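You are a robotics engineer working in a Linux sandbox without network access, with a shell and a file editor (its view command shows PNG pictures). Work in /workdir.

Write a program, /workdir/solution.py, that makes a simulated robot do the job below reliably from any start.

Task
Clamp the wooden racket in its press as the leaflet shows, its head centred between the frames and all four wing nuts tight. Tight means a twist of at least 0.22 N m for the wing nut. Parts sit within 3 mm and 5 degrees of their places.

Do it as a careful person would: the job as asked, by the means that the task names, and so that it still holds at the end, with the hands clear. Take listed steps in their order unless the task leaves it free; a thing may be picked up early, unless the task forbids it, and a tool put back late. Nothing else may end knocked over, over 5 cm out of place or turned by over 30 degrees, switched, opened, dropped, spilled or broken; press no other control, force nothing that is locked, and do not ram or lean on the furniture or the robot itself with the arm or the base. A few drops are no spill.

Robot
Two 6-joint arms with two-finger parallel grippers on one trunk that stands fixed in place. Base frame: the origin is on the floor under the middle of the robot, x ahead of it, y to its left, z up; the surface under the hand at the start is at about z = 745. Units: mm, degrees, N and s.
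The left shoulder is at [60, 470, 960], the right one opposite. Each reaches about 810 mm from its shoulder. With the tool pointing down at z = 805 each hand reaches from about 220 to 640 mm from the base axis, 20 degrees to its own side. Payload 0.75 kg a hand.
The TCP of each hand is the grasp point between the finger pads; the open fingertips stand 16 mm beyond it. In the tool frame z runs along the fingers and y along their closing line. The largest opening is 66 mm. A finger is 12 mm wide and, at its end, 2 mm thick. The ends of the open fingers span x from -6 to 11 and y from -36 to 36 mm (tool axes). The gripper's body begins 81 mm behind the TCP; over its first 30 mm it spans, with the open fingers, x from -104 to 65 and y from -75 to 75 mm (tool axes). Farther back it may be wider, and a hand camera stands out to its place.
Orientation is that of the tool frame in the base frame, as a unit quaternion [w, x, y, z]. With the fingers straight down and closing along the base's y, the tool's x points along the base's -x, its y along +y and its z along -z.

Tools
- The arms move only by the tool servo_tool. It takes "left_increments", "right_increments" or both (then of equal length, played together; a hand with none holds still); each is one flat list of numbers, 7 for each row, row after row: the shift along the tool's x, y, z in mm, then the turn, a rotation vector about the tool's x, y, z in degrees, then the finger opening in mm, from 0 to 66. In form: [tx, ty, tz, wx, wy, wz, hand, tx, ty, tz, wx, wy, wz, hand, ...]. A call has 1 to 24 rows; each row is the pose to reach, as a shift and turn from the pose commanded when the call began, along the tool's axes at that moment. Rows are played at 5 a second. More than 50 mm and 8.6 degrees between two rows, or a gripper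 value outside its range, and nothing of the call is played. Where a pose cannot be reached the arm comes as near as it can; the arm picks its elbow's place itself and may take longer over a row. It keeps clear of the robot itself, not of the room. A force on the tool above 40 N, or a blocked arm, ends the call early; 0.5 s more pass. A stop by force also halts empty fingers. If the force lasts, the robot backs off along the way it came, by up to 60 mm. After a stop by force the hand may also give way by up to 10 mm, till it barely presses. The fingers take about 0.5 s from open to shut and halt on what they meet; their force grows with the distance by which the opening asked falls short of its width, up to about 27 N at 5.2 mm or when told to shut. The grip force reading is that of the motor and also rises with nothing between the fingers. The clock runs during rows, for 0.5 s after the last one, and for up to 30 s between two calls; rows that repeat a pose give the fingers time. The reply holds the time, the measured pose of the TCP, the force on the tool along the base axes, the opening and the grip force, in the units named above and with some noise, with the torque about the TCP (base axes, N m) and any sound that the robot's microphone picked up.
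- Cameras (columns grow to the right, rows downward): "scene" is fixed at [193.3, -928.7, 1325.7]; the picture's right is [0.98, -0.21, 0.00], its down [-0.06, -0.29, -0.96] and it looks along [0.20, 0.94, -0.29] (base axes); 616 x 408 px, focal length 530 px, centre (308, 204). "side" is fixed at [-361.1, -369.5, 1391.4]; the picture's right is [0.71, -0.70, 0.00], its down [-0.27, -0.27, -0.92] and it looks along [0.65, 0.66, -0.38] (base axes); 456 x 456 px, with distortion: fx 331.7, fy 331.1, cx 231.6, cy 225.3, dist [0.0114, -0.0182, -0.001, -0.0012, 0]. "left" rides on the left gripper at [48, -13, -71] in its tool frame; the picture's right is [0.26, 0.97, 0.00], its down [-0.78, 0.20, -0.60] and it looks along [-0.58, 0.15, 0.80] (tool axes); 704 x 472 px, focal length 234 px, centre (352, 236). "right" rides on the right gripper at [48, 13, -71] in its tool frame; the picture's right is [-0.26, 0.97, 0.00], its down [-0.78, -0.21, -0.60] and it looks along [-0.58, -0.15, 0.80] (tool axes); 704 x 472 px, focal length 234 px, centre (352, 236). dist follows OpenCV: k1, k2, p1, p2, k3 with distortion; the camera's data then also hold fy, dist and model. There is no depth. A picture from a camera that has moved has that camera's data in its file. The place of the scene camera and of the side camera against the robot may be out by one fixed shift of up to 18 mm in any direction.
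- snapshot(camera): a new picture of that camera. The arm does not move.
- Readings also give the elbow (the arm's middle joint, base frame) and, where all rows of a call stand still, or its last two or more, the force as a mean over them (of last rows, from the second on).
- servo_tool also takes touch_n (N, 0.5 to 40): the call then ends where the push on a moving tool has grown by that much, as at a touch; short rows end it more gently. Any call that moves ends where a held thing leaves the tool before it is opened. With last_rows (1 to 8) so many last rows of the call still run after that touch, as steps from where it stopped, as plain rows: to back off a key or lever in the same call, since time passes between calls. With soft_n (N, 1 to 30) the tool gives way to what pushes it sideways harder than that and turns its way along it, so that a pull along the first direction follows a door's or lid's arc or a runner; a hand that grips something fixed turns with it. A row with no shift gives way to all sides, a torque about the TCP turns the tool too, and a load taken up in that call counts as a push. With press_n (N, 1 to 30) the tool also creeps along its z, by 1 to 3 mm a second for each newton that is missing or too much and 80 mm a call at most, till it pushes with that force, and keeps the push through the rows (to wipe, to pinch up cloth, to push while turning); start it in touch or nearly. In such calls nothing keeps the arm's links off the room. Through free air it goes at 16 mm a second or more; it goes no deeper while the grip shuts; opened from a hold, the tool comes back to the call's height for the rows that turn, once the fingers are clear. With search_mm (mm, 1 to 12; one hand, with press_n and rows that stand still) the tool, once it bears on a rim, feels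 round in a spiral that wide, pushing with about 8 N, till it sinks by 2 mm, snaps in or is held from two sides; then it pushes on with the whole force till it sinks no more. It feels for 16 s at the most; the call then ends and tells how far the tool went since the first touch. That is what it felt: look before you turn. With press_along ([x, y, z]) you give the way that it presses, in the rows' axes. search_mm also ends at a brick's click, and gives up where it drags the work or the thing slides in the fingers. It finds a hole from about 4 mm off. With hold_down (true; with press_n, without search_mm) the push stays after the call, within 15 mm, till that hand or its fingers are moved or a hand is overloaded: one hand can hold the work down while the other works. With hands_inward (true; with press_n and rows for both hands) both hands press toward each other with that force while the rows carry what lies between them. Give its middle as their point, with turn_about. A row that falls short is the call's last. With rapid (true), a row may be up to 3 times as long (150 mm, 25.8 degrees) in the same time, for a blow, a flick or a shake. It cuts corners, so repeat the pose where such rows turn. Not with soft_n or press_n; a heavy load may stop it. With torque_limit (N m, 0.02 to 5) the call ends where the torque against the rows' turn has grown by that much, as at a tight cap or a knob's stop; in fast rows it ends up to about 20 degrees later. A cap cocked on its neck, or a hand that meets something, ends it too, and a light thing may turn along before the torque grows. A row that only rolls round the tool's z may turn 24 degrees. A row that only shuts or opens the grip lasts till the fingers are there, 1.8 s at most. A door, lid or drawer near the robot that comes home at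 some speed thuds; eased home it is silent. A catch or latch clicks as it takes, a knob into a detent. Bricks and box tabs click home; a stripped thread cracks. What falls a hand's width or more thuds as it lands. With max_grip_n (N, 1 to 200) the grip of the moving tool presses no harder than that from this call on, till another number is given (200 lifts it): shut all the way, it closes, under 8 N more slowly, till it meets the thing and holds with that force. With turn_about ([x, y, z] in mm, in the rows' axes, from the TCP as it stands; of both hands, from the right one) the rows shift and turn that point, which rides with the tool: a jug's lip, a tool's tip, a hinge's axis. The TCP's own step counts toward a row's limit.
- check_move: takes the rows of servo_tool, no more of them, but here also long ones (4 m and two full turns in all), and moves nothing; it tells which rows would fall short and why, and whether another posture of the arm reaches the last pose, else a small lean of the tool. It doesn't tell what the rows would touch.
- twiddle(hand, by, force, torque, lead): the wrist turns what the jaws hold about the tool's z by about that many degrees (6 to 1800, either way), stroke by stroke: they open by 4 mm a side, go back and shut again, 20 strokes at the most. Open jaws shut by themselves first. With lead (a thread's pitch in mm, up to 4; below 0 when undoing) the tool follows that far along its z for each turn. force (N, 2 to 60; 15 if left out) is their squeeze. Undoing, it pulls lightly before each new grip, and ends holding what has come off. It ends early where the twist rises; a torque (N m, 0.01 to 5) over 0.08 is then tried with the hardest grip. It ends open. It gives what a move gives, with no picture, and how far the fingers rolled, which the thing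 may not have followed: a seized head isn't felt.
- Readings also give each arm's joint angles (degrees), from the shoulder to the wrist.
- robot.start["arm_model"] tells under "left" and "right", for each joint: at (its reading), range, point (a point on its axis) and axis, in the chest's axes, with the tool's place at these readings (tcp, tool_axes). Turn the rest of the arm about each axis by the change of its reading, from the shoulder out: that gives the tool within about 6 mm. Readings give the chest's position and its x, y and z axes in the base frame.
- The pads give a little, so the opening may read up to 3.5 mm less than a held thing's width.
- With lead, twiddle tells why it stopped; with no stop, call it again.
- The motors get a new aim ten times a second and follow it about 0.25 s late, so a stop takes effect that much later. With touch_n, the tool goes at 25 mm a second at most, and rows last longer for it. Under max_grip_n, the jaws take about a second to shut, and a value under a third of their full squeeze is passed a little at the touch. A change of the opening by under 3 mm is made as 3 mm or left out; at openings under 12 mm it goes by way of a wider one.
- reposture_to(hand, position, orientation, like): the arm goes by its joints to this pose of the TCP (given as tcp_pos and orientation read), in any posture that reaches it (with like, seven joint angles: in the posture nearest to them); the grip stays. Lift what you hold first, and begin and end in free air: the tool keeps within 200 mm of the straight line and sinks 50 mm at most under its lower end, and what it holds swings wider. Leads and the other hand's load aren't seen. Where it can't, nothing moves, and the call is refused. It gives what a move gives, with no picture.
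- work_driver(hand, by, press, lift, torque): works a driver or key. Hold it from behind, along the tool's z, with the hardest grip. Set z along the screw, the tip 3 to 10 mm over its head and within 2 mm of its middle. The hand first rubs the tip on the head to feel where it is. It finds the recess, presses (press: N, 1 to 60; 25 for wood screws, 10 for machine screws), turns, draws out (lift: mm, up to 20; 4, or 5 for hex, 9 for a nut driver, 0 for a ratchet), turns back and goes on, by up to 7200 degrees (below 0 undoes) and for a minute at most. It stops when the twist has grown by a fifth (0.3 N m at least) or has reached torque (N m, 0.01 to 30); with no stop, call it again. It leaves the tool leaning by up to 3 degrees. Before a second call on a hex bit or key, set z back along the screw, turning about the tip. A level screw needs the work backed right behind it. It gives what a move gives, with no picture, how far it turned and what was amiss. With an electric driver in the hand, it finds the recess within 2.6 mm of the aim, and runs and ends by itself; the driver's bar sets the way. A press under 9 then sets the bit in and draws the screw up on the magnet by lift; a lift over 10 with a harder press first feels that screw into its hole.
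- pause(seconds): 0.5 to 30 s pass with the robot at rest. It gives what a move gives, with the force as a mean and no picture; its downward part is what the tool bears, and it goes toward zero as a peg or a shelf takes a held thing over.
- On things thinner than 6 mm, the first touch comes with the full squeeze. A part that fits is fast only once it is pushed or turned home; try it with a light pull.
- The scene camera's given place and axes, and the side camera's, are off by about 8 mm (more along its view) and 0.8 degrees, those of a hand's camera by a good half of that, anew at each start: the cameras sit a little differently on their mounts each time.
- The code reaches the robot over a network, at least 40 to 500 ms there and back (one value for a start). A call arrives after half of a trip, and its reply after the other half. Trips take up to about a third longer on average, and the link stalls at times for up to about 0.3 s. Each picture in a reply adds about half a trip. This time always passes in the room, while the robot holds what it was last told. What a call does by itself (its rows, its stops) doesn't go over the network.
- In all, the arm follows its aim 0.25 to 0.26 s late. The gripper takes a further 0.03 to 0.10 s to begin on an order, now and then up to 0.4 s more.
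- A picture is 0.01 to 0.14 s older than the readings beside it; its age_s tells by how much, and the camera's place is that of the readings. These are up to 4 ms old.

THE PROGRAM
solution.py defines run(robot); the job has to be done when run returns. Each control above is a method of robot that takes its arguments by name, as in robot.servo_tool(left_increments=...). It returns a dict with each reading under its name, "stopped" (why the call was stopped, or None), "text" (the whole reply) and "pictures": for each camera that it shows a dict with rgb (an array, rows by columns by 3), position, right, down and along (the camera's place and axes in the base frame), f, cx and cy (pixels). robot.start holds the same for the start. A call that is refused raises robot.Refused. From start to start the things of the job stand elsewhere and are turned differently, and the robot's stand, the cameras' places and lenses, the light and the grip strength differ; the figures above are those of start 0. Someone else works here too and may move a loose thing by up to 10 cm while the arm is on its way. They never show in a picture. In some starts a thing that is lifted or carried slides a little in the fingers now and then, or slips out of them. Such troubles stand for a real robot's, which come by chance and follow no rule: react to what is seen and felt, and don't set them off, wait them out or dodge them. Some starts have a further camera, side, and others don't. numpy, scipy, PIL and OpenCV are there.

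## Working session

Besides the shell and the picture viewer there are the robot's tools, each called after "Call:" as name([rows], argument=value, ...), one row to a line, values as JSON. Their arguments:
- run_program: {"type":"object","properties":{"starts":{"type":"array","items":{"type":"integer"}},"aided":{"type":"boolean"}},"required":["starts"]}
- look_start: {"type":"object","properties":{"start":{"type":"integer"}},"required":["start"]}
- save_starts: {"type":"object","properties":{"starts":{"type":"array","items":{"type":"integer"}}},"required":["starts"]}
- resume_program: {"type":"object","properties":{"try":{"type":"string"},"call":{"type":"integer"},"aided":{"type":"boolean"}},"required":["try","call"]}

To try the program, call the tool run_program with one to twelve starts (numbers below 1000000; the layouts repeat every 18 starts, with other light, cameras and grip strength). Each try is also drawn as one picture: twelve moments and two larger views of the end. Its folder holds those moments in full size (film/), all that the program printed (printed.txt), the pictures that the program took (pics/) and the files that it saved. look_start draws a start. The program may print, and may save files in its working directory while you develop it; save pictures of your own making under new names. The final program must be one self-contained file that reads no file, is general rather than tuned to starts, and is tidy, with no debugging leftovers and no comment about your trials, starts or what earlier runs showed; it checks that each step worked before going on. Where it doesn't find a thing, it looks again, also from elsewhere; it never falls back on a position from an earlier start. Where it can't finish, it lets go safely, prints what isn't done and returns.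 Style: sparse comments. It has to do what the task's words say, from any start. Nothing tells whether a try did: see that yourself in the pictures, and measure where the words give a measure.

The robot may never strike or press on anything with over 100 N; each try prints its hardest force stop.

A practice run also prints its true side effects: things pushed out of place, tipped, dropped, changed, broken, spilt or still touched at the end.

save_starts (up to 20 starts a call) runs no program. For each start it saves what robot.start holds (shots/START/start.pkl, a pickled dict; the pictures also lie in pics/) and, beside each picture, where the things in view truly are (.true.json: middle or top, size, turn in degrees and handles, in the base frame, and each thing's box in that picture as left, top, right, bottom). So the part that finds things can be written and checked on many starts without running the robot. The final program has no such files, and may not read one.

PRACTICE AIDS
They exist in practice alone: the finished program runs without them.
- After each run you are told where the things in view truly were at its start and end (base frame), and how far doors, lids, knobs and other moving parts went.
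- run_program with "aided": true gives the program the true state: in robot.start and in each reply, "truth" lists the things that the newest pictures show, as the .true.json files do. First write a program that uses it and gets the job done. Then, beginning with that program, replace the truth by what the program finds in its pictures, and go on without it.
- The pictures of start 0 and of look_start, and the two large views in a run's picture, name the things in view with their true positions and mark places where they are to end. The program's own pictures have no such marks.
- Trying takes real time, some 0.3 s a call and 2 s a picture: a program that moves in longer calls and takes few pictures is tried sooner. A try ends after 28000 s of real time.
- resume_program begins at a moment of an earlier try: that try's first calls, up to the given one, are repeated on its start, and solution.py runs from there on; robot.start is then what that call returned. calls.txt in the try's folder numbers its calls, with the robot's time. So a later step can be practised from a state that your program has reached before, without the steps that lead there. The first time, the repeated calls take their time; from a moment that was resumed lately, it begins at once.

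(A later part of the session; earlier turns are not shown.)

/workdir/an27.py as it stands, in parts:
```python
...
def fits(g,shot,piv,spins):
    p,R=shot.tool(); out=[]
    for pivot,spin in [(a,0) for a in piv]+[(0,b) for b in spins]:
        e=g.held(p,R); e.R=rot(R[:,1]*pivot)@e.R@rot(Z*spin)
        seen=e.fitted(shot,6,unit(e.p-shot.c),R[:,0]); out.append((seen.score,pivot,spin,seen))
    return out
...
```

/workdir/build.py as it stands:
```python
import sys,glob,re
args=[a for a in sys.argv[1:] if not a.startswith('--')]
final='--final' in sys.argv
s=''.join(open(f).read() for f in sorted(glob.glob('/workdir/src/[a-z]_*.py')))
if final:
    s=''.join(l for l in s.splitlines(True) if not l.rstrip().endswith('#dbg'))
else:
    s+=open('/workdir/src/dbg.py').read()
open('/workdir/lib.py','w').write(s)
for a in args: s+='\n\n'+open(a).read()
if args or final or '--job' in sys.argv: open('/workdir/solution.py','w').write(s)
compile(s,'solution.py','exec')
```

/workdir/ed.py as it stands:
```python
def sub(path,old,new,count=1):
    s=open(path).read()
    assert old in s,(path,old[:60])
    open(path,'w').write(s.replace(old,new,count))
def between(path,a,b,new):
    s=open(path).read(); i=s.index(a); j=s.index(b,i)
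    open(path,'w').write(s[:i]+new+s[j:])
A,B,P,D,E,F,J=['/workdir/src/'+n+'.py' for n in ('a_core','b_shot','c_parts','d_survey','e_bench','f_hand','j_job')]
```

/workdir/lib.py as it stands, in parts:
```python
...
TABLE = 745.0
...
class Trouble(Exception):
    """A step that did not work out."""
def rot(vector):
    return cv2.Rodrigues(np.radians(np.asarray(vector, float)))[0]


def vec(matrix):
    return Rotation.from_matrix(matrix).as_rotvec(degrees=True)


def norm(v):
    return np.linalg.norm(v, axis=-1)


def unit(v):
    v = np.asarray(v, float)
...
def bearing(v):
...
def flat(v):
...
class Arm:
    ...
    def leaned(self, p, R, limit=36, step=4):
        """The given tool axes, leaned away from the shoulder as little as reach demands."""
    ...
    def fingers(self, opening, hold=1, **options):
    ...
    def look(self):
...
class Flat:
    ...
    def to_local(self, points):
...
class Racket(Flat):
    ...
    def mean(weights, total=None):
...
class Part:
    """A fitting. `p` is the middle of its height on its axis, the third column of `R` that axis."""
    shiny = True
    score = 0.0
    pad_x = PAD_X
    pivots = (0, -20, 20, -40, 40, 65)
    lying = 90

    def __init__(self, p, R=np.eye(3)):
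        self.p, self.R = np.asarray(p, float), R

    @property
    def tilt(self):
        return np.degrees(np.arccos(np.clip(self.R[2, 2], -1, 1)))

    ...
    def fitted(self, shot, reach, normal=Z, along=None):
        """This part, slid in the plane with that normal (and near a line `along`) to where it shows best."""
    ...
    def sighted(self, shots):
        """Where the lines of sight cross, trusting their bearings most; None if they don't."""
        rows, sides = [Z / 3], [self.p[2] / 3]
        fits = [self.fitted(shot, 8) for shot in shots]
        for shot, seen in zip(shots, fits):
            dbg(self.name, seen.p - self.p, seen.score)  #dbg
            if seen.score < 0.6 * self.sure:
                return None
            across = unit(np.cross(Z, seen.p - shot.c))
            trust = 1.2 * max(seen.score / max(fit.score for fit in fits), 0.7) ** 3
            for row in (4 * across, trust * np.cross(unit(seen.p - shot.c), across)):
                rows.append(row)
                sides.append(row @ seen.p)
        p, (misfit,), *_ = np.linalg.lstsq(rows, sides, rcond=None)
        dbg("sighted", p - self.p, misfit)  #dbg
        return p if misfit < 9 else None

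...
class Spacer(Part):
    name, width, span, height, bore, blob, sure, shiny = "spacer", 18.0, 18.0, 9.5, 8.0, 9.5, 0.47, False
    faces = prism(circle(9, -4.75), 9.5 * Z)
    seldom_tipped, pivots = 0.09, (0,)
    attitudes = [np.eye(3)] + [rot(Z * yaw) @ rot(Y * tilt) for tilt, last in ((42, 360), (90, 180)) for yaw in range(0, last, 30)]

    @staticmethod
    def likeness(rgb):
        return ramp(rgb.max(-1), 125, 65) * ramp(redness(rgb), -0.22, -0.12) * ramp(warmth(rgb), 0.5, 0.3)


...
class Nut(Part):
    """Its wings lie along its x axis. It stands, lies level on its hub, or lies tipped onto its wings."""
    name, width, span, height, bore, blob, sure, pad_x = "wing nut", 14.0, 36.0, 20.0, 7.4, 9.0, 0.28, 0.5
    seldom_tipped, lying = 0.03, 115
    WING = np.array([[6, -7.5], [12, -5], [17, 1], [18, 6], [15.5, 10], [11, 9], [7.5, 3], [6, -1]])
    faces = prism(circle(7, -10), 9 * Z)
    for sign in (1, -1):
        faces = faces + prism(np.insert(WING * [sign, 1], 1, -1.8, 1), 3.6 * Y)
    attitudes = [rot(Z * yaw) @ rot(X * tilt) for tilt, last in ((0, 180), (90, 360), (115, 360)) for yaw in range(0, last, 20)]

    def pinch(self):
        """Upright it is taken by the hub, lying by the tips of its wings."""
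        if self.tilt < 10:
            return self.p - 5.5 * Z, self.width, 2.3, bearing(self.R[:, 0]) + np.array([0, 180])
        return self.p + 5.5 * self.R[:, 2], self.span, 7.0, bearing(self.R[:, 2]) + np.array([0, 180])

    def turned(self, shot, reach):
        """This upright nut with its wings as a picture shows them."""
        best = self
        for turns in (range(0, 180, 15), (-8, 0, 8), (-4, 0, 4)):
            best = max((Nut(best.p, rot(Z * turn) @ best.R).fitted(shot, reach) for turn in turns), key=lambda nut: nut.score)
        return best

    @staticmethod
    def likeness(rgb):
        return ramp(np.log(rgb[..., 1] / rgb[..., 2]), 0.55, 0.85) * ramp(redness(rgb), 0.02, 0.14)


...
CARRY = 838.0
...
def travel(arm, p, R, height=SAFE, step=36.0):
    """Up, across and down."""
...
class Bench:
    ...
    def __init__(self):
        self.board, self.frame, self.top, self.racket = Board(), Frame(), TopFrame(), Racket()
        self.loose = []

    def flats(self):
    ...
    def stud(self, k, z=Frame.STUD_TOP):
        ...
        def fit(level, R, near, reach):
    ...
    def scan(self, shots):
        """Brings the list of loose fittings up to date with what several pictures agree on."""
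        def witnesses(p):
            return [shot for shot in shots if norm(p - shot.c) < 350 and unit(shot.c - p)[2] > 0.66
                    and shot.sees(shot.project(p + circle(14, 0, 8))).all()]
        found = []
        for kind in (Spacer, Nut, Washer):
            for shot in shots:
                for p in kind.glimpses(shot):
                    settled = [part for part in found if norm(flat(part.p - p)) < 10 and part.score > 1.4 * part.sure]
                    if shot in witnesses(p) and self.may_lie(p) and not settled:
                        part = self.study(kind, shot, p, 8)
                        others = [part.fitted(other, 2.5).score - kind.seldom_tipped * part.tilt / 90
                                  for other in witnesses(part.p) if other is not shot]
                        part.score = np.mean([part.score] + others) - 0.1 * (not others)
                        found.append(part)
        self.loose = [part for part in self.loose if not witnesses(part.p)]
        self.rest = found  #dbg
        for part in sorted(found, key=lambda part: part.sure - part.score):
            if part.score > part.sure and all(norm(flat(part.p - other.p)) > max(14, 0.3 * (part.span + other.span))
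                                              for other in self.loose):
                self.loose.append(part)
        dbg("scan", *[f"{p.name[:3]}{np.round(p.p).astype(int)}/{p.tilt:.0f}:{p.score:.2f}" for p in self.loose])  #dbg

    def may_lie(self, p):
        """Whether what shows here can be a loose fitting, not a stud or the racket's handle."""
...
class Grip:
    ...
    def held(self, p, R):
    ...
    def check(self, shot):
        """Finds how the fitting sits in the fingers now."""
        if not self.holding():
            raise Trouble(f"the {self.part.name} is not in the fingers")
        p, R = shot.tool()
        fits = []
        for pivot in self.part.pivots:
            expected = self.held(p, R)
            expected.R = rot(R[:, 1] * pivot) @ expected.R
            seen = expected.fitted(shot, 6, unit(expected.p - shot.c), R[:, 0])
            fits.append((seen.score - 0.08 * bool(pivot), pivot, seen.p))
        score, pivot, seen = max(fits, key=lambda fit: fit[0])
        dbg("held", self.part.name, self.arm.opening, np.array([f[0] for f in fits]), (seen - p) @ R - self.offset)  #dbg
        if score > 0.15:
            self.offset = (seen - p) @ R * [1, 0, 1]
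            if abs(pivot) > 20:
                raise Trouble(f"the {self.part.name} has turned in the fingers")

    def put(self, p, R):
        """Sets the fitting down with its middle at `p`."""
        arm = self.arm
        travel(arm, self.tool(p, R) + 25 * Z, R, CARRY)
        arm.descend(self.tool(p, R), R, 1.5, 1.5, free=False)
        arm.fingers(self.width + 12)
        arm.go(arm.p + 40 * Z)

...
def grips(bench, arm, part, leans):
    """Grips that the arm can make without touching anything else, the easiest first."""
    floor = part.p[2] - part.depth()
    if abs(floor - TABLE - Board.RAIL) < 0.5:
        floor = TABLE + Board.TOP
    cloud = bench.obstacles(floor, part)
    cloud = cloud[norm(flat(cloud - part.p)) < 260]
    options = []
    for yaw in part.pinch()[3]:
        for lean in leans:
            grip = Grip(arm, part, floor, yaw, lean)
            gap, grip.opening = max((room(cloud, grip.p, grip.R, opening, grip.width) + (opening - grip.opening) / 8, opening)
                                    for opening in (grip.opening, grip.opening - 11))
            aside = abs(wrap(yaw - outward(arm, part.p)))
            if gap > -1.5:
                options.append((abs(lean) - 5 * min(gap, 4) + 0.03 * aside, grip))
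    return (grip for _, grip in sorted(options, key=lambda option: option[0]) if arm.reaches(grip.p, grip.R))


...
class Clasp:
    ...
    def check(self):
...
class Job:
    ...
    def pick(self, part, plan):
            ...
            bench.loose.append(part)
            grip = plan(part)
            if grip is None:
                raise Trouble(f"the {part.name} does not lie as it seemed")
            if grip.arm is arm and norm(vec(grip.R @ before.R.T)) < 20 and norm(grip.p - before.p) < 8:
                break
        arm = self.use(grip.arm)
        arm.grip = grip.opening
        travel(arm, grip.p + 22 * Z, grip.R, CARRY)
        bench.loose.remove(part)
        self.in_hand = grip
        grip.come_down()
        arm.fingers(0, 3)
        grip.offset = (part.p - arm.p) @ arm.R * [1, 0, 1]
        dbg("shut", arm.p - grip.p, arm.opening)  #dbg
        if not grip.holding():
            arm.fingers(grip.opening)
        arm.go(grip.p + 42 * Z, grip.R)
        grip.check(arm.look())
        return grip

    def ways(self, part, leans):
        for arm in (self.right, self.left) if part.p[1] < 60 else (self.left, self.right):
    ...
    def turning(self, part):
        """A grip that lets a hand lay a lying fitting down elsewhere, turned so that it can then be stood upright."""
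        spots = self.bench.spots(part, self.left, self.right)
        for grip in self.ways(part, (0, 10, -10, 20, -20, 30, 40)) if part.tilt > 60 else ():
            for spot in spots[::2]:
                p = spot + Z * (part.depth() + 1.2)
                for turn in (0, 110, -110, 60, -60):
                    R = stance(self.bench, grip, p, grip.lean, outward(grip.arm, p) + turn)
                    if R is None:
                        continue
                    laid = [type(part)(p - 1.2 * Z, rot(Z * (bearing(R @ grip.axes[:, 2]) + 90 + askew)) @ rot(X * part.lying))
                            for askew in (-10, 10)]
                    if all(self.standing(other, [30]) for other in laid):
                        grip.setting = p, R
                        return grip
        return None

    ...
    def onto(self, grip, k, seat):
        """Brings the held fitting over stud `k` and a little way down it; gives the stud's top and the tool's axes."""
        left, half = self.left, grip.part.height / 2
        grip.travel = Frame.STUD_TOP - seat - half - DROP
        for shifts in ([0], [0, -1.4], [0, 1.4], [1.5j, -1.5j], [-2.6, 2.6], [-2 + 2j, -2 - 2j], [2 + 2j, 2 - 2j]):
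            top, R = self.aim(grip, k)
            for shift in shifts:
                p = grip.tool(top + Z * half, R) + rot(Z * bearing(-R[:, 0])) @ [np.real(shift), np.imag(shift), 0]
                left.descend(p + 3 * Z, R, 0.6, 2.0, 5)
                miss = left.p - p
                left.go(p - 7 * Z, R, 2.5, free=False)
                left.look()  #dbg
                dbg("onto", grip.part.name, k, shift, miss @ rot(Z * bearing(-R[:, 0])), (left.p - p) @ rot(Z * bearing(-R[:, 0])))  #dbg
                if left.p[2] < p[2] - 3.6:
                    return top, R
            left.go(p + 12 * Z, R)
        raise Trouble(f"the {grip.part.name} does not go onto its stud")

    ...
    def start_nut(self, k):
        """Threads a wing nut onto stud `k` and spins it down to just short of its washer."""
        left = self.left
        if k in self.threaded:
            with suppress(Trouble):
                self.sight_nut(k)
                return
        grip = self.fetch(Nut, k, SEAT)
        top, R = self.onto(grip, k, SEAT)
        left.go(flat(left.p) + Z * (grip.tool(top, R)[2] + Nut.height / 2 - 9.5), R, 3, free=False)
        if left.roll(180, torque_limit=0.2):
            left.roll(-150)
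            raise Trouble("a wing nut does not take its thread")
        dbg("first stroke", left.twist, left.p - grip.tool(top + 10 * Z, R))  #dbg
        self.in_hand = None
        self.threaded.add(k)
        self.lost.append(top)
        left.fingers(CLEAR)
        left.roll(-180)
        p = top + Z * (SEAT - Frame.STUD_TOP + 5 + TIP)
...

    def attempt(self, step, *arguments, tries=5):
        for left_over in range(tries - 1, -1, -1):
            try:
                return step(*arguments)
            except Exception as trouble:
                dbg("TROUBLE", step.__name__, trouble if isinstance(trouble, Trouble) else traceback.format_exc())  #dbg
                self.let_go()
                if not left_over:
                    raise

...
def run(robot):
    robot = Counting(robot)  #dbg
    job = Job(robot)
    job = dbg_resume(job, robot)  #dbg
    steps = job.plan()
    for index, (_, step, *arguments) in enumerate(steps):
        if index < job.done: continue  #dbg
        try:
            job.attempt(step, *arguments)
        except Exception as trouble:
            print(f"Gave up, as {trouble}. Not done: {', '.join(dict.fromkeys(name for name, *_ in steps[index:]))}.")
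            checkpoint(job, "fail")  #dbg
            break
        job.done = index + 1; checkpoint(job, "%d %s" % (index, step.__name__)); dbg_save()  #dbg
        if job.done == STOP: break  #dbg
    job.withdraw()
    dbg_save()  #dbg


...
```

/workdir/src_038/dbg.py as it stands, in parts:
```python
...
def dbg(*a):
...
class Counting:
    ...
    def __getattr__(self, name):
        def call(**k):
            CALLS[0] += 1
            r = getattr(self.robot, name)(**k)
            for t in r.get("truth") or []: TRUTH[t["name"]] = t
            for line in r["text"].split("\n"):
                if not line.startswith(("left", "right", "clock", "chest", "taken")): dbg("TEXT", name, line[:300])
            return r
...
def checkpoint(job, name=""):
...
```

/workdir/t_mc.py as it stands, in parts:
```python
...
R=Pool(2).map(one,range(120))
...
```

```bash
cd /workdir && cat > e7.py <<'E'
from ed import *
sub(P,"return p if misfit < 9 else None","return p if misfit < 4 else None")
sub(P,"""    pivots = (0, -20, 20, -40, 40, 65)
""","""    slips = [(pivot, 0) for pivot in (0, -20, 20, -40, 40, 65)]
""")
sub(P,"seldom_tipped, pivots = 0.09, (0,)","seldom_tipped, slips = 0.09, [(0, 0)]")
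sub(P,"""    seldom_tipped, lying = 0.03, 115
""","""    seldom_tipped, lying = 0.03, 115
    slips = Part.slips + [(0, spin) for spin in (-7, 7, -14, 14)]
""")
between(F,"        for pivot in self.part.pivots:","    def put(self","""        for pivot, spin in self.part.slips:
            expected = self.held(p, R)
            expected.R = rot(R[:, 1] * pivot) @ expected.R @ rot(Z * spin)
            seen = expected.fitted(shot, 6, unit(expected.p - shot.c), R[:, 0])
            fits.append((seen.score - 0.06 * bool(pivot) - 0.03 * bool(spin), pivot, seen))
        score, pivot, seen = max(fits, key=lambda fit: fit[0])
        dbg("held", self.part.name, self.arm.opening, np.array([f[0] for f in fits]), (seen.p - p) @ R - self.offset)  #dbg
        if score > 0.15:
            self.offset = (seen.p - p) @ R * [1, 0, 1]
            if not pivot:
                self.axes = R.T @ seen.R
            elif abs(pivot) > 20 or isinstance(seen, Nut) and self.part.tilt < 10:
                raise Trouble(f"the {self.part.name} has turned in the fingers")

""")
sub(F,"""    cloud = cloud[norm(flat(cloud - part.p)) < 260]
    options = []
""","""    distance = norm(flat(cloud - part.p))
    passed = np.concatenate([cloud[distance < 55] - Z * lower for lower in range(6, 45, 6)])
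    cloud = np.concatenate([cloud[distance < 260], passed[passed[:, 2] > floor + 2]])
    options = []
""")
sub(F,"""            if gap > -1.5:
                options.append((abs(lean) - 5 * min(gap, 4) + 0.03 * aside, grip))
""","""            failed = sum(norm(old.p - grip.p) < 12 and norm(vec(old.R @ grip.R.T)) < 9 for old in bench.failed)
            if gap > -1.5:
                options.append((abs(lean) - 5 * min(gap, 4) + 0.03 * aside + 40 * failed, grip))
""")
sub(E,"        self.loose = []\n","        self.loose, self.failed = [], []\n")
sub(E,"""                        part.score = np.mean([part.score] + others) - 0.1 * (not others)
                        found.append(part)
""","""                        part.score = np.mean([part.score] + others) - 0.1 * (not others) - 0.1 * (part.p[2] > TABLE + 30)
                        found += [part] * int(self.may_lie(part.p))
""")
sub(E,"        self.rest = found  #dbg\n","")
sub(J,"""        travel(arm, grip.p + 22 * Z, grip.R, CARRY)
        bench.loose.remove(part)
""","""        bench.failed.append(grip)
        travel(arm, grip.p + 22 * Z, grip.R, CARRY)
        bench.loose.remove(part)
""")
sub(J,"""        grip.check(arm.look())
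        return grip
""","""        grip.check(arm.look())
        bench.failed.clear()
        return grip
""")
sub(J,"(0, 10, -10, 20, -20, 30, 40)) if","(0, 10, -10, 20, -20, 30, -30, 40, -40)) if")
sub(J,"for shifts in ([0], [0, -1.4], [0, 1.4], [1.5j, -1.5j], [-2.6, 2.6], [-2 + 2j, -2 - 2j], [2 + 2j, 2 - 2j]):",
 "for shifts in ([0], [0, -1.3], [1.4j, 1.4], [0, -1.4j], [-2.5, 2.5], [-2 + 2j, -2 - 2j], [2 + 2j, 2 - 2j]):")
sub(J,"rot(Z * bearing(-R[:, 0])) @ [np.real(shift), np.imag(shift), 0]","rot(Z * bearing(-R[:, 0])) @ [shift.real - grip.lean / 55, shift.imag, 0]")
sub(J,"if left.p[2] < p[2] - 3.6:","if left.p[2] < p[2] - 3.6 and norm(flat(left.p - p)) < 2.4:")
sub(J,"""Nut.height / 2 - 9.5), R, 3, free=False)
""","""Nut.height / 2 - 9.5), R, 3, free=False)
        grip.check(left.look())
""")
sub(J,"def attempt(self, step, *arguments, tries=5):","def attempt(self, step, *arguments, tries=7):")
sub(J,"""            checkpoint(job, "fail")  #dbg
""","""            checkpoint(job, "fail")  #dbg
            with suppress(Exception):
                if job.bench.frame.covered:
                    job.attempt(job.slide_back, tries=1)
""")
sub('/workdir/src/dbg.py','''"chest", "taken")): dbg''','''"chest", "taken")) and "stops so far" not in line and "torque grew" not in line: dbg''')
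E
python3 e7.py && python3 build.py --job && grep -n "pivots" src/*.py; cat test_c.py; sed -n 1,60p t_mc.py
```

```text
DROPS={}
_bring=Clasp.bring
def bring(self,place,z,step=20.0,**o):
    job=JOB[0]; name=self.thing.name
    way=np.asarray(place)-self.place()
    seed=int(abs(job.robot.start["left_tcp_pos"][0]*10+job.robot.start["right_tcp_pos"][1]*70))
    f=np.random.default_rng(seed+len(name)).uniform(0.35,1.0)
    far=norm((self.place()-job.bench.frame.place)[:2]); goal=norm((place-job.bench.frame.place)[:2])
    if name not in DROPS and z>TABLE+55 and goal<30 and far>50 and name in ("racket","top frame"):
        DROPS[name]=1
        start=np.r_[self.thing.home]
        _bring(self,start+(place-start)*f,z,step,**o)
        dbg("DROP",name,f,self.place())
        self.arm.fingers(self.width+10); self.arm.fingers(0)
        self.check()
    _bring(self,place,z,step,**o)
Clasp.bring=bring
JOB=[]
def plan(s):
    JOB.append(s)
    return [("s",s.survey),("r",s.fit_racket),("t",s.fit_top),("c",s.centre_racket)]
Job.plan=plan
from dev import *
import sys,time
lib.VERBOSE=False; lib.dbg=lambda *a:None
def one(seed):
    rng=np.random.default_rng(seed)
    job=restore(None,states('032_start%d'%[0,1,2,3,5,7,9,10,12,13,16,17][seed%12])[0][1]); b=job.bench
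    b.racket.place=b.frame.place+[-150,320,0]
    b.loose=[]
    for y in (84,28,-28,-84):
        if rng.random()<0.5: b.loose.append(Nut(b.board.to_world([58,y,19]),rot(Z*b.board.place[2])))
        else:
            for _ in range(50):
                a=rng.uniform(0,360); n=Nut(b.board.to_world([58,y,16]+heading(a)*rng.uniform(12,25)),rot(Z*(a+90+rng.normal()*25))@rot(X*rng.choice([90,90,115]))); n.p[2]=754+n.depth()
                if all(cKDTree(n.points()).query(o.points())[0].min()>4 for o in b.loose) : break
            b.loose.append(n)
    bad=[]; turned=0; t=time.time()
    left=job.left
    def plan(part): return next(grips(b,left,part,[0]),None) if part.tilt<10 else None
    while b.loose:
        parts=sorted(b.loose,key=lambda part: norm(part.p-left.shoulder)+100*(part.tilt>10))
        p=next(filter(plan,parts),None) or next(filter(job.standing,parts),None)
        if not p:
            p=next(filter(job.turning,parts),None); turned+=1
        if not p:
            bad=[(np.round(q.p[:2]).tolist(),np.round(b.board.to_local(q.p)[:2]).tolist(),round(bearing(q.R[:,2]))) for q in parts]; break
        b.loose.remove(p)
    return seed,turned,bad,time.time()-t
from multiprocessing import Pool
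R=Pool(2).map(one,range(120))
print('turned',sum(r[1]>0 for r in R),'maxtime',max(r[3] for r in R))
for r in R:
    if r[2]: print(r[0]%12,r[2])
```

```bash
cd /workdir && cat > test_d.py <<'E'
DROPPED={}
_aim=Job.aim
def aim(s,grip,k):
    name=grip.part.name
    seed=int(abs(s.robot.start["left_tcp_pos"][0]*10+s.robot.start["right_tcp_pos"][1]*70))
    rng=np.random.default_rng(seed+len(name)+7*(name=="washer"))
    which,f=rng.integers(4),rng.uniform(0.15,1.0)
    if name not in DROPPED and k==which:
        DROPPED[name]=1
        arm=s.left; stud=s.bench.stud(k)
        p=flat(arm.p+(stud-arm.p)*f)+Z*CARRY
        travel(arm,p,arm.leaned(p,arm.R),CARRY)
        dbg("DROP",name,k,f,arm.p,s.bench.frame.to_local(arm.p))
        arm.fingers(grip.width+8); arm.fingers(0)
        raise Trouble("staged drop")
    return _aim(s,grip,k)
Job.aim=aim
E
python3 build.py test_d.py
```

```text
(no output)
```

Call:
run_program(starts=[0,2,3,5,6,8,9,11,12,13,15,16], aided=true)

```text
start 0: the program ran to its end; ended at 2070 s after 1069 calls; force stops 0; side effects: none; picture: runs/039_start0/film.png
truly, at the start (base frame, mm): studded press frame middle [531.0, 320.0, 768.0], turned -90.0 degrees; wooden racket middle [381.0, 436.0, 756.0], turned -90.0 degrees; top press frame middle [630.0, 680.0, 759.0], turned -89.0 degrees; black spacer middle [511.0, 23.0, 750.0], turned -54.0 degrees; steel washer middle [376.0, 42.0, 763.0], turned 87.0 degrees; black spacer middle [328.0, 27.0, 759.0], turned 45.0 degrees; steel washer middle [372.0, -14.0, 763.0], turned 87.0 degrees; black spacer middle [505.0, -34.0, 750.0], turned -88.0 degrees; steel washer middle [369.0, -69.0, 763.0], turned 87.0 degrees; black spacer middle [532.0, -111.0, 750.0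], turned -14.0 degrees; steel washer middle [366.0, -125.0, 763.0], turned 87.0 degrees; wing nut middle [433.0, 39.0, 764.0], turned 177.0 degrees; wing nut middle [430.0, -17.0, 764.0], turned 177.0 degrees; wing nut middle [427.0, -73.0, 764.0], turned 177.0 degrees; wing nut middle [443.0, -137.0, 761.0], turned -76.0 degrees; fittings board middle [371.0, -41.0, 753.0], turned -93.0 degrees
truly, at the end (base frame, mm): studded press frame middle [532.0, 316.0, 768.0], turned -89.0 degrees; wooden racket middle [535.0, 112.0, 760.0], turned -89.0 degrees; top press frame middle [532.0, 317.0, 780.0], turned -90.0 degrees; black spacer middle [432.0, 433.0, 760.0], turned 14.0 degrees; steel washer middle [629.0, 436.0, 777.0], turned -30.0 degrees; black spacer middle [628.0, 435.0, 760.0], turned 40.0 degrees; steel washer middle [433.0, 434.0, 777.0], turned 132.0 degrees; black spacer middle [611.0, 200.0, 760.0], turned -38.0 degrees; steel washer middle [610.0, 200.0, 777.0], turned 151.0 degrees; black spacer middle [456.0, 197.0, 760.0], turned -1.0 degrees; steel washer middle [456.0, 198.0, 777.0], turned -22.0 degrees; wing nut middle [629.0, 435.0, 790.0], turned -65.0 degrees; wing nut middle [336.0, 74.0, 758.0], turned 78.0 degrees; wing nut middle [429.0, -73.0, 764.0], turned 177.0 degrees; wing nut middle [445.0, -135.0, 761.0], turned -76.0 degrees; white butt cap middle [521.0, -489.0, 760.0], turned -90.0 degrees
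Gave up, as something is in the way of the wing nut. Not done: the wing nuts, tightening, sliding the press back, the last check.

start 2: the program ran to its end; ended at 2296 s after 1179 calls; force stops 0; side effects: none; picture: runs/039_start2/film.png
truly, at the start (base frame, mm): studded press frame middle [510.0, 258.0, 768.0], turned -91.0 degrees; wooden racket middle [362.0, 376.0, 756.0], turned -91.0 degrees; top press frame middle [698.0, 599.0, 759.0], turned -80.0 degrees; black spacer middle [319.0, -180.0, 759.0], turned -130.0 degrees; steel washer middle [357.0, -10.0, 763.0], turned 91.0 degrees; black spacer middle [485.0, -100.0, 750.0], turned -60.0 degrees; steel washer middle [358.0, -66.0, 763.0], turned 91.0 degrees; black spacer middle [487.0, -20.0, 750.0], turned 152.0 degrees; steel washer middle [360.0, -122.0, 763.0], turned 91.0 degrees; black spacer middle [522.0, -143.0, 750.0], turned -120.0 degrees; steel washer middle [361.0, -178.0, 763.0], turned 91.0 degrees; wing nut middle [418.0, -22.0, 761.0], turned 145.0 degrees; wing nut middle [416.0, -64.0, 764.0], turned -179.0 degrees; wing nut middle [418.0, -120.0, 764.0], turned -179.0 degrees; wing nut middle [419.0, -176.0, 764.0], turned -179.0 degrees; fittings board middle [359.0, -94.0, 753.0], turned -89.0 degrees
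truly, at the end (base frame, mm): studded press frame middle [515.0, 261.0, 768.0], turned -91.0 degrees; wooden racket middle [513.0, 57.0, 760.0], turned -90.0 degrees; top press frame middle [515.0, 259.0, 780.0], turned -91.0 degrees; black spacer middle [420.0, 382.0, 760.0], turned 22.0 degrees; steel washer middle [615.0, 376.0, 777.0], turned 179.0 degrees; black spacer middle [616.0, 377.0, 760.0], turned 7.0 degrees; steel washer middle [419.0, 380.0, 777.0], turned 71.0 degrees; black spacer middle [590.0, 142.0, 760.0], turned 168.0 degrees; steel washer middle [589.0, 141.0, 777.0], turned 137.0 degrees; black spacer middle [436.0, 145.0, 760.0], turned -68.0 degrees; steel washer middle [434.0, 144.0, 777.0], turned 126.0 degrees; wing nut middle [420.0, 381.0, 790.0], turned 112.0 degrees; wing nut middle [616.0, 376.0, 790.0], turned 99.0 degrees; wing nut middle [370.0, 313.0, 755.0], turned -117.0 degrees; wing nut middle [589.0, 141.0, 790.0], turned 77.0 degrees; red scrap tray middle [541.0, -425.0, 759.0], turned -90.0 degrees
Gave up, as no wing nut could be taken. Not done: the wing nuts, tightening, sliding the press back, the last check.

start 3: the program ran to its end; ended at 1559 s after 694 calls; force stops 0; side effects: none; picture: runs/039_start3/film.png
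truly, at the start (base frame, mm): studded press frame middle [470.0, 164.0, 768.0], turned -91.0 degrees; wooden racket middle [322.0, 283.0, 756.0], turned -91.0 degrees; top press frame middle [601.0, 472.0, 759.0], turned -99.0 degrees; black spacer middle [285.0, -167.0, 759.0], turned -18.0 degrees; steel washer middle [331.0, -127.0, 763.0], turned 93.0 degrees; black spacer middle [426.0, -128.0, 759.0], turned 64.0 degrees; steel washer middle [334.0, -183.0, 763.0], turned 93.0 degrees; black spacer middle [281.0, -268.0, 759.0], turned 124.0 degrees; steel washer middle [337.0, -239.0, 763.0], turned 93.0 degrees; black spacer middle [477.0, -181.0, 750.0], turned 49.0 degrees; steel washer middle [340.0, -295.0, 763.0], turned 93.0 degrees; wing nut middle [389.0, -124.0, 764.0], turned -177.0 degrees; wing nut middle [392.0, -180.0, 764.0], turned -177.0 degrees; wing nut middle [395.0, -236.0, 764.0], turned -177.0 degrees; wing nut middle [398.0, -292.0, 764.0], turned -177.0 degrees; fittings board middle [336.0, -211.0, 753.0], turned -87.0 degrees
truly, at the end (base frame, mm): studded press frame middle [463.0, 278.0, 768.0], turned -92.0 degrees; wooden racket middle [458.0, 73.0, 760.0], turned -91.0 degrees; top press frame middle [462.0, 280.0, 780.0], turned -92.0 degrees; black spacer middle [566.0, 393.0, 760.0], turned -96.0 degrees; steel washer middle [336.0, -132.0, 763.0], turned 93.0 degrees; black spacer middle [369.0, 399.0, 760.0], turned -134.0 degrees; steel washer middle [339.0, -188.0, 763.0], turned 93.0 degrees; black spacer middle [536.0, 158.0, 760.0], turned 154.0 degrees; steel washer middle [343.0, -244.0, 763.0], turned 94.0 degrees; black spacer middle [383.0, 163.0, 760.0], turned 82.0 degrees; steel washer middle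 [347.0, -300.0, 763.0], turned 94.0 degrees; wing nut middle [394.0, -128.0, 764.0], turned -176.0 degrees; wing nut middle [397.0, -184.0, 764.0], turned -176.0 degrees; wing nut middle [401.0, -240.0, 764.0], turned -176.0 degrees; wing nut middle [404.0, -296.0, 764.0], turned -176.0 degrees; fittings board middle [341.0, -215.0, 753.0], turned -86.0 degrees
Gave up, as the racket does not show in the press. Not done: the washers, the wing nuts, tightening, sliding the press back, the last check.

start 5: the program ran to its end; ended at 1513 s after 535 calls; force stops 0; side effects: none; picture: runs/039_start5/film.png
truly, at the start (base frame, mm): studded press frame middle [471.0, 312.0, 768.0], turned -91.0 degrees; wooden racket middle [324.0, 432.0, 756.0], turned -91.0 degrees; top press frame middle [571.0, 635.0, 759.0], turned -90.0 degrees; black spacer middle [290.0, 29.0, 759.0], turned 3.0 degrees; steel washer middle [326.0, 39.0, 763.0], turned 90.0 degrees; black spacer middle [462.0, 15.0, 750.0], turned -136.0 degrees; steel washer middle [326.0, -17.0, 763.0], turned 90.0 degrees; black spacer middle [279.0, -15.0, 759.0], turned -156.0 degrees; steel washer middle [326.0, -73.0, 763.0], turned 90.0 degrees; black spacer middle [467.0, -45.0, 750.0], turned 99.0 degrees; steel washer middle [326.0, -129.0, 763.0], turned 90.0 degrees; wing nut middle [406.0, 33.0, 761.0], turned -134.0 degrees; wing nut middle [402.0, -27.0, 761.0], turned 113.0 degrees; wing nut middle [384.0, -73.0, 764.0], turned 180.0 degrees; wing nut middle [384.0, -129.0, 764.0], turned 180.0 degrees; fittings board middle [326.0, -45.0, 753.0], turned -90.0 degrees
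truly, at the end (base frame, mm): studded press frame middle [472.0, 312.0, 768.0], turned -91.0 degrees; wooden racket middle [324.0, 432.0, 756.0], turned -91.0 degrees; top press frame middle [571.0, 635.0, 759.0], turned -90.0 degrees; black spacer middle [572.0, 428.0, 760.0], turned 70.0 degrees; steel washer middle [329.0, 40.0, 763.0], turned 90.0 degrees; black spacer middle [546.0, 193.0, 760.0], turned -138.0 degrees; steel washer middle [328.0, -16.0, 763.0], turned 90.0 degrees; black spacer middle [376.0, 433.0, 760.0], turned -107.0 degrees; steel washer middle [328.0, -72.0, 763.0], turned 90.0 degrees; black spacer middle [547.0, 192.0, 770.0], turned 129.0 degrees; steel washer middle [328.0, -128.0, 763.0], turned 90.0 degrees; wing nut middle [408.0, 32.0, 761.0], turned -134.0 degrees; wing nut middle [403.0, -25.0, 761.0], turned 112.0 degrees; wing nut middle [386.0, -72.0, 764.0], turned 180.0 degrees; wing nut middle [386.0, -128.0, 764.0], turned 180.0 degrees; red scrap tray middle [491.0, -375.0, 759.0], turned -90.0 degrees
Gave up, as no further spacer was found. Not done: the spacers, the racket, the top frame, the washers, the wing nuts, tightening, sliding the press back, the last check.

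start 6: the program ran to its end; ended at 2285 s after 1310 calls; force stops 0; side effects: none; picture: runs/039_start6/film.png
truly, at the start (base frame, mm): studded press frame middle [431.0, 370.0, 768.0], turned -90.0 degrees; wooden racket middle [281.0, 486.0, 756.0], turned -90.0 degrees; top press frame middle [571.0, 723.0, 759.0], turned -76.0 degrees; black spacer middle [420.0, -32.0, 750.0], turned -38.0 degrees; steel washer middle [276.0, 89.0, 763.0], turned 90.0 degrees; black spacer middle [408.0, 91.0, 750.0], turned -43.0 degrees; steel washer middle [276.0, 33.0, 763.0], turned 90.0 degrees; black spacer middle [223.0, -41.0, 759.0], turned 34.0 degrees; steel washer middle [276.0, -23.0, 763.0], turned 90.0 degrees; black spacer middle [421.0, -73.0, 750.0], turned 7.0 degrees; steel washer middle [276.0, -79.0, 763.0], turned 90.0 degrees; wing nut middle [334.0, 89.0, 764.0], turned -180.0 degrees; wing nut middle [334.0, 33.0, 764.0], turned -180.0 degrees; wing nut middle [346.0, -17.0, 761.0], turned -180.0 degrees; wing nut middle [352.0, -76.0, 761.0], turned 95.0 degrees; fittings board middle [276.0, 5.0, 753.0], turned -90.0 degrees
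truly, at the end (base frame, mm): studded press frame middle [444.0, 363.0, 768.0], turned -98.0 degrees; wooden racket middle [415.0, 160.0, 760.0], turned -98.0 degrees; top press frame middle [443.0, 363.0, 780.0], turned -98.0 degrees; black spacer middle [503.0, 234.0, 760.0], turned -14.0 degrees; steel washer middle [557.0, 466.0, 777.0], turned 172.0 degrees; black spacer middle [558.0, 465.0, 760.0], turned -5.0 degrees; steel washer middle [364.0, 494.0, 777.0], turned 176.0 degrees; black spacer middle [364.0, 493.0, 760.0], turned -153.0 degrees; steel washer middle [503.0, 235.0, 777.0], turned 143.0 degrees; black spacer middle [351.0, 256.0, 760.0], turned 31.0 degrees; steel washer middle [350.0, 258.0, 777.0], turned 39.0 degrees; wing nut middle [558.0, 465.0, 788.0], turned 106.0 degrees; wing nut middle [364.0, 493.0, 788.0], turned -177.0 degrees; wing nut middle [503.0, 235.0, 789.0], turned 11.0 degrees; wing nut middle [351.0, 257.0, 789.0], turned -142.0 degrees; white butt cap middle [421.0, -439.0, 760.0], turned -90.0 degrees

start 8: the program ran to its end; ended at 1435 s after 784 calls; force stops 0; side effects: none; picture: runs/039_start8/film.png
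truly, at the start (base frame, mm): studded press frame middle [470.0, 359.0, 768.0], turned -89.0 degrees; wooden racket middle [317.0, 471.0, 756.0], turned -89.0 degrees; top press frame middle [591.0, 729.0, 759.0], turned -82.0 degrees; black spacer middle [432.0, 58.0, 750.0], turned -114.0 degrees; steel washer middle [326.0, 89.0, 763.0], turned 90.0 degrees; black spacer middle [476.0, 56.0, 750.0], turned 48.0 degrees; steel washer middle [326.0, 33.0, 763.0], turned 90.0 degrees; black spacer middle [400.0, -91.0, 759.0], turned -6.0 degrees; steel washer middle [326.0, -23.0, 763.0], turned 90.0 degrees; black spacer middle [469.0, -19.0, 750.0], turned 102.0 degrees; steel washer middle [326.0, -79.0, 763.0], turned 90.0 degrees; wing nut middle [384.0, 89.0, 764.0], turned -180.0 degrees; wing nut middle [384.0, 33.0, 764.0], turned -180.0 degrees; wing nut middle [384.0, -23.0, 764.0], turned 180.0 degrees; wing nut middle [396.0, -58.0, 761.0], turned 10.0 degrees; fittings board middle [326.0, 5.0, 753.0], turned -90.0 degrees
truly, at the end (base frame, mm): studded press frame middle [471.0, 365.0, 768.0], turned -90.0 degrees; wooden racket middle [471.0, 161.0, 760.0], turned -90.0 degrees; top press frame middle [471.0, 364.0, 780.0], turned -90.0 degrees; black spacer middle [570.0, 482.0, 760.0], turned -116.0 degrees; steel washer middle [570.0, 482.0, 777.0], turned 180.0 degrees; black spacer middle [374.0, 484.0, 760.0], turned 63.0 degrees; steel washer middle [374.0, 484.0, 777.0], turned 179.0 degrees; black spacer middle [393.0, 247.0, 760.0], turned -12.0 degrees; steel washer middle [547.0, 247.0, 777.0], turned 18.0 degrees; black spacer middle [547.0, 247.0, 760.0], turned 120.0 degrees; steel washer middle [394.0, 248.0, 777.0],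 turned 144.0 degrees; wing nut middle [569.0, 482.0, 790.0], turned -65.0 degrees; wing nut middle [373.0, 484.0, 790.0], turned -65.0 degrees; wing nut middle [547.0, 247.0, 790.0], turned 86.0 degrees; wing nut middle [411.0, 218.0, 755.0], turned -156.0 degrees; white butt cap middle [471.0, -439.0, 760.0], turned -90.0 degrees
Gave up, as no wing nut could be taken. Not done: the wing nuts, tightening, sliding the press back, the last check.

start 9: the program ran to its end; ended at 2089 s after 1065 calls; force stops 0; side effects: none; picture: runs/039_start9/film.png
truly, at the start (base frame, mm): studded press frame middle [524.0, 266.0, 768.0], turned -89.0 degrees; wooden racket middle [373.0, 380.0, 756.0], turned -89.0 degrees; top press frame middle [638.0, 607.0, 759.0], turned -80.0 degrees; black spacer middle [475.0, -22.0, 755.0], turned 124.0 degrees; steel washer middle [373.0, -21.0, 763.0], turned 95.0 degrees; black spacer middle [318.0, -64.0, 759.0], turned 109.0 degrees; steel washer middle [378.0, -77.0, 763.0], turned 95.0 degrees; black spacer middle [518.0, -38.0, 750.0], turned 86.0 degrees; steel washer middle [383.0, -133.0, 763.0], turned 95.0 degrees; black spacer middle [328.0, -194.0, 759.0], turned 95.0 degrees; steel washer middle [388.0, -189.0, 763.0], turned 95.0 degrees; wing nut middle [431.0, -16.0, 764.0], turned -175.0 degrees; wing nut middle [444.0, -74.0, 761.0], turned 56.0 degrees; wing nut middle [441.0, -128.0, 764.0], turned -175.0 degrees; wing nut middle [465.0, -176.0, 761.0], turned -47.0 degrees; fittings board middle [381.0, -105.0, 753.0], turned -85.0 degrees
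truly, at the end (base frame, mm): studded press frame middle [526.0, 265.0, 768.0], turned -90.0 degrees; wooden racket middle [526.0, 61.0, 760.0], turned -90.0 degrees; top press frame middle [527.0, 266.0, 780.0], turned -90.0 degrees; black spacer middle [448.0, 147.0, 760.0], turned 173.0 degrees; steel washer middle [625.0, 383.0, 777.0], turned -175.0 degrees; black spacer middle [625.0, 382.0, 760.0], turned 158.0 degrees; steel washer middle [429.0, 384.0, 777.0], turned 151.0 degrees; black spacer middle [429.0, 384.0, 760.0], turned 149.0 degrees; steel washer middle [602.0, 147.0, 777.0], turned 21.0 degrees; black spacer middle [603.0, 146.0, 760.0], turned 64.0 degrees; steel washer middle [448.0, 148.0, 777.0], turned 131.0 degrees; wing nut middle [625.0, 382.0, 790.0], turned 117.0 degrees; wing nut middle [429.0, 383.0, 790.0], turned -62.0 degrees; wing nut middle [381.0, 441.0, 752.0], turned -18.0 degrees; wing nut middle [602.0, 146.0, 790.0], turned 92.0 degrees; red scrap tray middle [541.0, -425.0, 759.0], turned -90.0 degrees
Gave up, as no wing nut could be taken. Not done: the wing nuts, tightening, sliding the press back, the last check.

start 11: the program ran to its end; ended at 2639 s after 1293 calls; force stops 0; side effects: none; picture: runs/039_start11/film.png
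truly, at the start (base frame, mm): studded press frame middle [469.0, 317.0, 768.0], turned -89.0 degrees; wooden racket middle [317.0, 429.0, 756.0], turned -89.0 degrees; top press frame middle [593.0, 636.0, 759.0], turned -89.0 degrees; black spacer middle [275.0, -52.0, 759.0], turned -113.0 degrees; steel washer middle [330.0, 40.0, 763.0], turned 89.0 degrees; black spacer middle [463.0, -130.0, 750.0], turned 59.0 degrees; steel washer middle [329.0, -16.0, 763.0], turned 89.0 degrees; black spacer middle [468.0, -15.0, 750.0], turned 162.0 degrees; steel washer middle [328.0, -72.0, 763.0], turned 89.0 degrees; black spacer middle [287.0, -142.0, 759.0], turned -23.0 degrees; steel washer middle [328.0, -128.0, 763.0], turned 89.0 degrees; wing nut middle [388.0, 39.0, 764.0], turned 179.0 degrees; wing nut middle [387.0, -17.0, 764.0], turned 179.0 degrees; wing nut middle [369.0, -59.0, 761.0], turned 65.0 degrees; wing nut middle [386.0, -129.0, 764.0], turned 179.0 degrees; fittings board middle [329.0, -44.0, 753.0], turned -91.0 degrees
truly, at the end (base frame, mm): studded press frame middle [479.0, 320.0, 768.0], turned -96.0 degrees; wooden racket middle [457.0, 116.0, 760.0], turned -96.0 degrees; top press frame middle [479.0, 321.0, 780.0], turned -97.0 degrees; steel washer middle [589.0, 427.0, 777.0], turned 169.0 degrees; steel washer middle [395.0, 448.0, 777.0], turned 166.0 degrees; steel washer middle [389.0, 212.0, 777.0], turned 88.0 degrees; steel washer middle [542.0, 194.0, 777.0], turned 143.0 degrees; wing nut middle [590.0, 426.0, 788.0], turned 110.0 degrees; wing nut middle [395.0, 448.0, 788.0], turned -15.0 degrees; wing nut middle [390.0, 211.0, 789.0], turned -124.0 degrees; wing nut middle [543.0, 194.0, 789.0], turned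 16.0 degrees; white butt cap middle [471.0, -489.0, 760.0], turned -90.0 degrees; red scrap tray middle [491.0, -375.0, 759.0], turned -90.0 degrees; fittings board middle [323.0, -44.0, 753.0], turned -92.0 degrees

start 12: the program ran to its end; ended at 2674 s after 1523 calls; force stops 0; side effects: none; picture: runs/039_start12/film.png
truly, at the start (base frame, mm): studded press frame middle [531.0, 270.0, 768.0], turned -90.0 degrees; wooden racket middle [381.0, 386.0, 756.0], turned -90.0 degrees; top press frame middle [651.0, 590.0, 759.0], turned -96.0 degrees; black spacer middle [316.0, -11.0, 759.0], turned 90.0 degrees; steel washer middle [376.0, -11.0, 763.0], turned 90.0 degrees; black spacer middle [480.0, -38.0, 754.0], turned -162.0 degrees; steel washer middle [376.0, -67.0, 763.0], turned 90.0 degrees; black spacer middle [534.0, -161.0, 750.0], turned 143.0 degrees; steel washer middle [376.0, -123.0, 763.0], turned 90.0 degrees; black spacer middle [316.0, -179.0, 759.0], turned 90.0 degrees; steel washer middle [376.0, -179.0, 763.0], turned 90.0 degrees; wing nut middle [434.0, -11.0, 764.0], turned -180.0 degrees; wing nut middle [434.0, -67.0, 764.0], turned -180.0 degrees; wing nut middle [421.0, -101.0, 761.0], turned -10.0 degrees; wing nut middle [434.0, -179.0, 764.0], turned -180.0 degrees; fittings board middle [376.0, -95.0, 753.0], turned -90.0 degrees
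truly, at the end (base frame, mm): studded press frame middle [528.0, 275.0, 768.0], turned -91.0 degrees; wooden racket middle [525.0, 70.0, 760.0], turned -91.0 degrees; top press frame middle [527.0, 277.0, 780.0], turned -91.0 degrees; black spacer middle [628.0, 392.0, 760.0], turned 139.0 degrees; steel washer middle [628.0, 391.0, 777.0], turned 179.0 degrees; black spacer middle [602.0, 156.0, 760.0], turned -76.0 degrees; steel washer middle [431.0, 396.0, 777.0], turned 164.0 degrees; black spacer middle [449.0, 159.0, 760.0], turned -169.0 degrees; steel washer middle [602.0, 156.0, 777.0], turned 104.0 degrees; black spacer middle [432.0, 395.0, 760.0], turned 98.0 degrees; steel washer middle [448.0, 159.0, 777.0], turned 129.0 degrees; wing nut middle [628.0, 391.0, 788.0], turned 114.0 degrees; wing nut middle [432.0, 395.0, 788.0], turned 177.0 degrees; wing nut middle [448.0, 159.0, 789.0], turned -102.0 degrees; wing nut middle [602.0, 156.0, 789.0], turned 18.0 degrees; red scrap tray middle [541.0, -425.0, 759.0], turned -90.0 degrees

start 13: the program ran to its end; ended at 2834 s after 1008 calls; force stops 0; side effects: none; picture: runs/039_start13/film.png
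truly, at the start (base frame, mm): studded press frame middle [458.0, 218.0, 768.0], turned -89.0 degrees; wooden racket middle [307.0, 333.0, 756.0], turned -89.0 degrees; top press frame middle [598.0, 540.0, 759.0], turned -74.0 degrees; black spacer middle [427.0, -67.0, 755.0], turned 15.0 degrees; steel washer middle [326.0, -61.0, 763.0], turned 90.0 degrees; black spacer middle [480.0, -94.0, 750.0], turned 161.0 degrees; steel washer middle [326.0, -117.0, 763.0], turned 90.0 degrees; black spacer middle [281.0, -130.0, 759.0], turned -175.0 degrees; steel washer middle [326.0, -173.0, 763.0], turned 90.0 degrees; black spacer middle [475.0, -148.0, 750.0], turned 176.0 degrees; steel washer middle [326.0, -229.0, 763.0], turned 90.0 degrees; wing nut middle [384.0, -61.0, 764.0], turned -180.0 degrees; wing nut middle [375.0, -135.0, 761.0], turned -126.0 degrees; wing nut middle [384.0, -173.0, 764.0], turned 180.0 degrees; wing nut middle [376.0, -238.0, 761.0], turned -89.0 degrees; fittings board middle [326.0, -145.0, 753.0], turned -90.0 degrees
truly, at the end (base frame, mm): studded press frame middle [457.0, 224.0, 768.0], turned -88.0 degrees; wooden racket middle [463.0, 19.0, 760.0], turned -88.0 degrees; top press frame middle [457.0, 222.0, 780.0], turned -88.0 degrees; black spacer middle [384.0, 102.0, 760.0], turned 57.0 degrees; steel washer middle [551.0, 344.0, 777.0], turned 177.0 degrees; black spacer middle [355.0, 338.0, 760.0], turned 33.0 degrees; steel washer middle [355.0, 338.0, 777.0], turned 132.0 degrees; black spacer middle [551.0, 344.0, 760.0], turned -116.0 degrees; steel washer middle [452.0, 79.0, 746.0], turned 116.0 degrees; black spacer middle [537.0, 108.0, 760.0], turned 66.0 degrees; steel washer middle [538.0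, 108.0, 777.0], turned 134.0 degrees; wing nut middle [384.0, -61.0, 764.0], turned 180.0 degrees; wing nut middle [374.0, -137.0, 761.0], turned -126.0 degrees; wing nut middle [384.0, -173.0, 764.0], turned 180.0 degrees; wing nut middle [376.0, -240.0, 761.0], turned -89.0 degrees; red scrap tray middle [491.0, -475.0, 759.0], turned -90.0 degrees
Gave up, as no further washer was found. Not done: the washers, the wing nuts, tightening, sliding the press back, the last check.

start 15: the program ran to its end; ended at 1527 s after 578 calls; force stops 0; side effects: none; picture: runs/039_start15/film.png
truly, at the start (base frame, mm): studded press frame middle [519.0, 257.0, 768.0], turned -90.0 degrees; wooden racket middle [369.0, 372.0, 756.0], turned -90.0 degrees; top press frame middle [693.0, 570.0, 759.0], turned -89.0 degrees; black spacer middle [489.0, -7.0, 750.0], turned -170.0 degrees; steel washer middle [376.0, -11.0, 763.0], turned 90.0 degrees; black spacer middle [483.0, -151.0, 750.0], turned 178.0 degrees; steel washer middle [376.0, -67.0, 763.0], turned 90.0 degrees; black spacer middle [332.0, -95.0, 759.0], turned -172.0 degrees; steel washer middle [376.0, -123.0, 763.0], turned 90.0 degrees; black spacer middle [316.0, -149.0, 759.0], turned 15.0 degrees; steel washer middle [376.0, -179.0, 763.0], turned 90.0 degrees; wing nut middle [434.0, -11.0, 764.0], turned -180.0 degrees; wing nut middle [434.0, -67.0, 764.0], turned -180.0 degrees; wing nut middle [434.0, -123.0, 764.0], turned -180.0 degrees; wing nut middle [434.0, -179.0, 764.0], turned -180.0 degrees; fittings board middle [376.0, -95.0, 753.0], turned -90.0 degrees
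truly, at the end (base frame, mm): studded press frame middle [519.0, 258.0, 768.0], turned -90.0 degrees; wooden racket middle [369.0, 372.0, 756.0], turned -90.0 degrees; top press frame middle [693.0, 570.0, 759.0], turned -89.0 degrees; black spacer middle [421.0, 376.0, 760.0], turned 143.0 degrees; steel washer middle [376.0, -11.0, 763.0], turned 90.0 degrees; black spacer middle [397.0, 103.0, 754.0], turned 42.0 degrees; steel washer middle [376.0, -67.0, 763.0], turned 90.0 degrees; black spacer middle [617.0, 377.0, 760.0], turned -122.0 degrees; steel washer middle [376.0, -123.0, 763.0], turned 90.0 degrees; black spacer middle [597.0, 141.0, 760.0], turned 57.0 degrees; steel washer middle [377.0, -179.0, 763.0], turned 90.0 degrees; wing nut middle [434.0, -11.0, 764.0], turned -180.0 degrees; wing nut middle [434.0, -67.0, 764.0], turned -180.0 degrees; wing nut middle [434.0, -123.0, 764.0], turned -180.0 degrees; wing nut middle [435.0, -179.0, 764.0], turned -180.0 degrees; red scrap tray middle [541.0, -425.0, 759.0], turned -90.0 degrees
Gave up, as no further spacer was found. Not done: the spacers, the racket, the top frame, the washers, the wing nuts, tightening, sliding the press back, the last check.

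start 16: the program ran to its end; ended at 2053 s after 979 calls; force stops 0; side effects: none; picture: runs/039_start16/film.png
truly, at the start (base frame, mm): studded press frame middle [531.0, 220.0, 768.0], turned -90.0 degrees; wooden racket middle [381.0, 336.0, 756.0], turned -90.0 degrees; top press frame middle [663.0, 570.0, 759.0], turned -97.0 degrees; black spacer middle [515.0, -144.0, 750.0], turned 127.0 degrees; steel washer middle [377.0, -73.0, 763.0], turned 87.0 degrees; black spacer middle [472.0, -185.0, 755.0], turned 78.0 degrees; steel washer middle [374.0, -129.0, 763.0], turned 87.0 degrees; black spacer middle [318.0, -80.0, 759.0], turned -132.0 degrees; steel washer middle [371.0, -185.0, 763.0], turned 87.0 degrees; black spacer middle [519.0, -65.0, 750.0], turned -114.0 degrees; steel washer middle [368.0, -241.0, 763.0], turned 87.0 degrees; wing nut middle [435.0, -77.0, 764.0], turned 177.0 degrees; wing nut middle [432.0, -132.0, 764.0], turned 177.0 degrees; wing nut middle [429.0, -188.0, 764.0], turned 177.0 degrees; wing nut middle [426.0, -244.0, 764.0], turned 177.0 degrees; fittings board middle [372.0, -157.0, 753.0], turned -93.0 degrees
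truly, at the end (base frame, mm): studded press frame middle [535.0, 216.0, 768.0], turned -89.0 degrees; wooden racket middle [539.0, 11.0, 760.0], turned -89.0 degrees; top press frame middle [535.0, 215.0, 780.0], turned -89.0 degrees; steel washer middle [632.0, 335.0, 777.0], turned -179.0 degrees; steel washer middle [436.0, 333.0, 777.0], turned 129.0 degrees; steel washer middle [613.0, 99.0, 777.0], turned 133.0 degrees; wing nut middle [435.0, -77.0, 764.0], turned 177.0 degrees; wing nut middle [432.0, -132.0, 764.0], turned 177.0 degrees; wing nut middle [429.0, -188.0, 764.0], turned 177.0 degrees; wing nut middle [426.0, -244.0, 764.0], turned 177.0 degrees; red scrap tray middle [541.0, -475.0, 759.0], turned -90.0 degrees; fittings board middle [372.0, -157.0, 753.0], turned -93.0 degrees; white butt cap middle [521.0, -589.0, 760.0], turned -90.0 degrees
Gave up, as the washer is no longer there. Not done: the washers, the wing nuts, tightening, sliding the press back, the last check.
```

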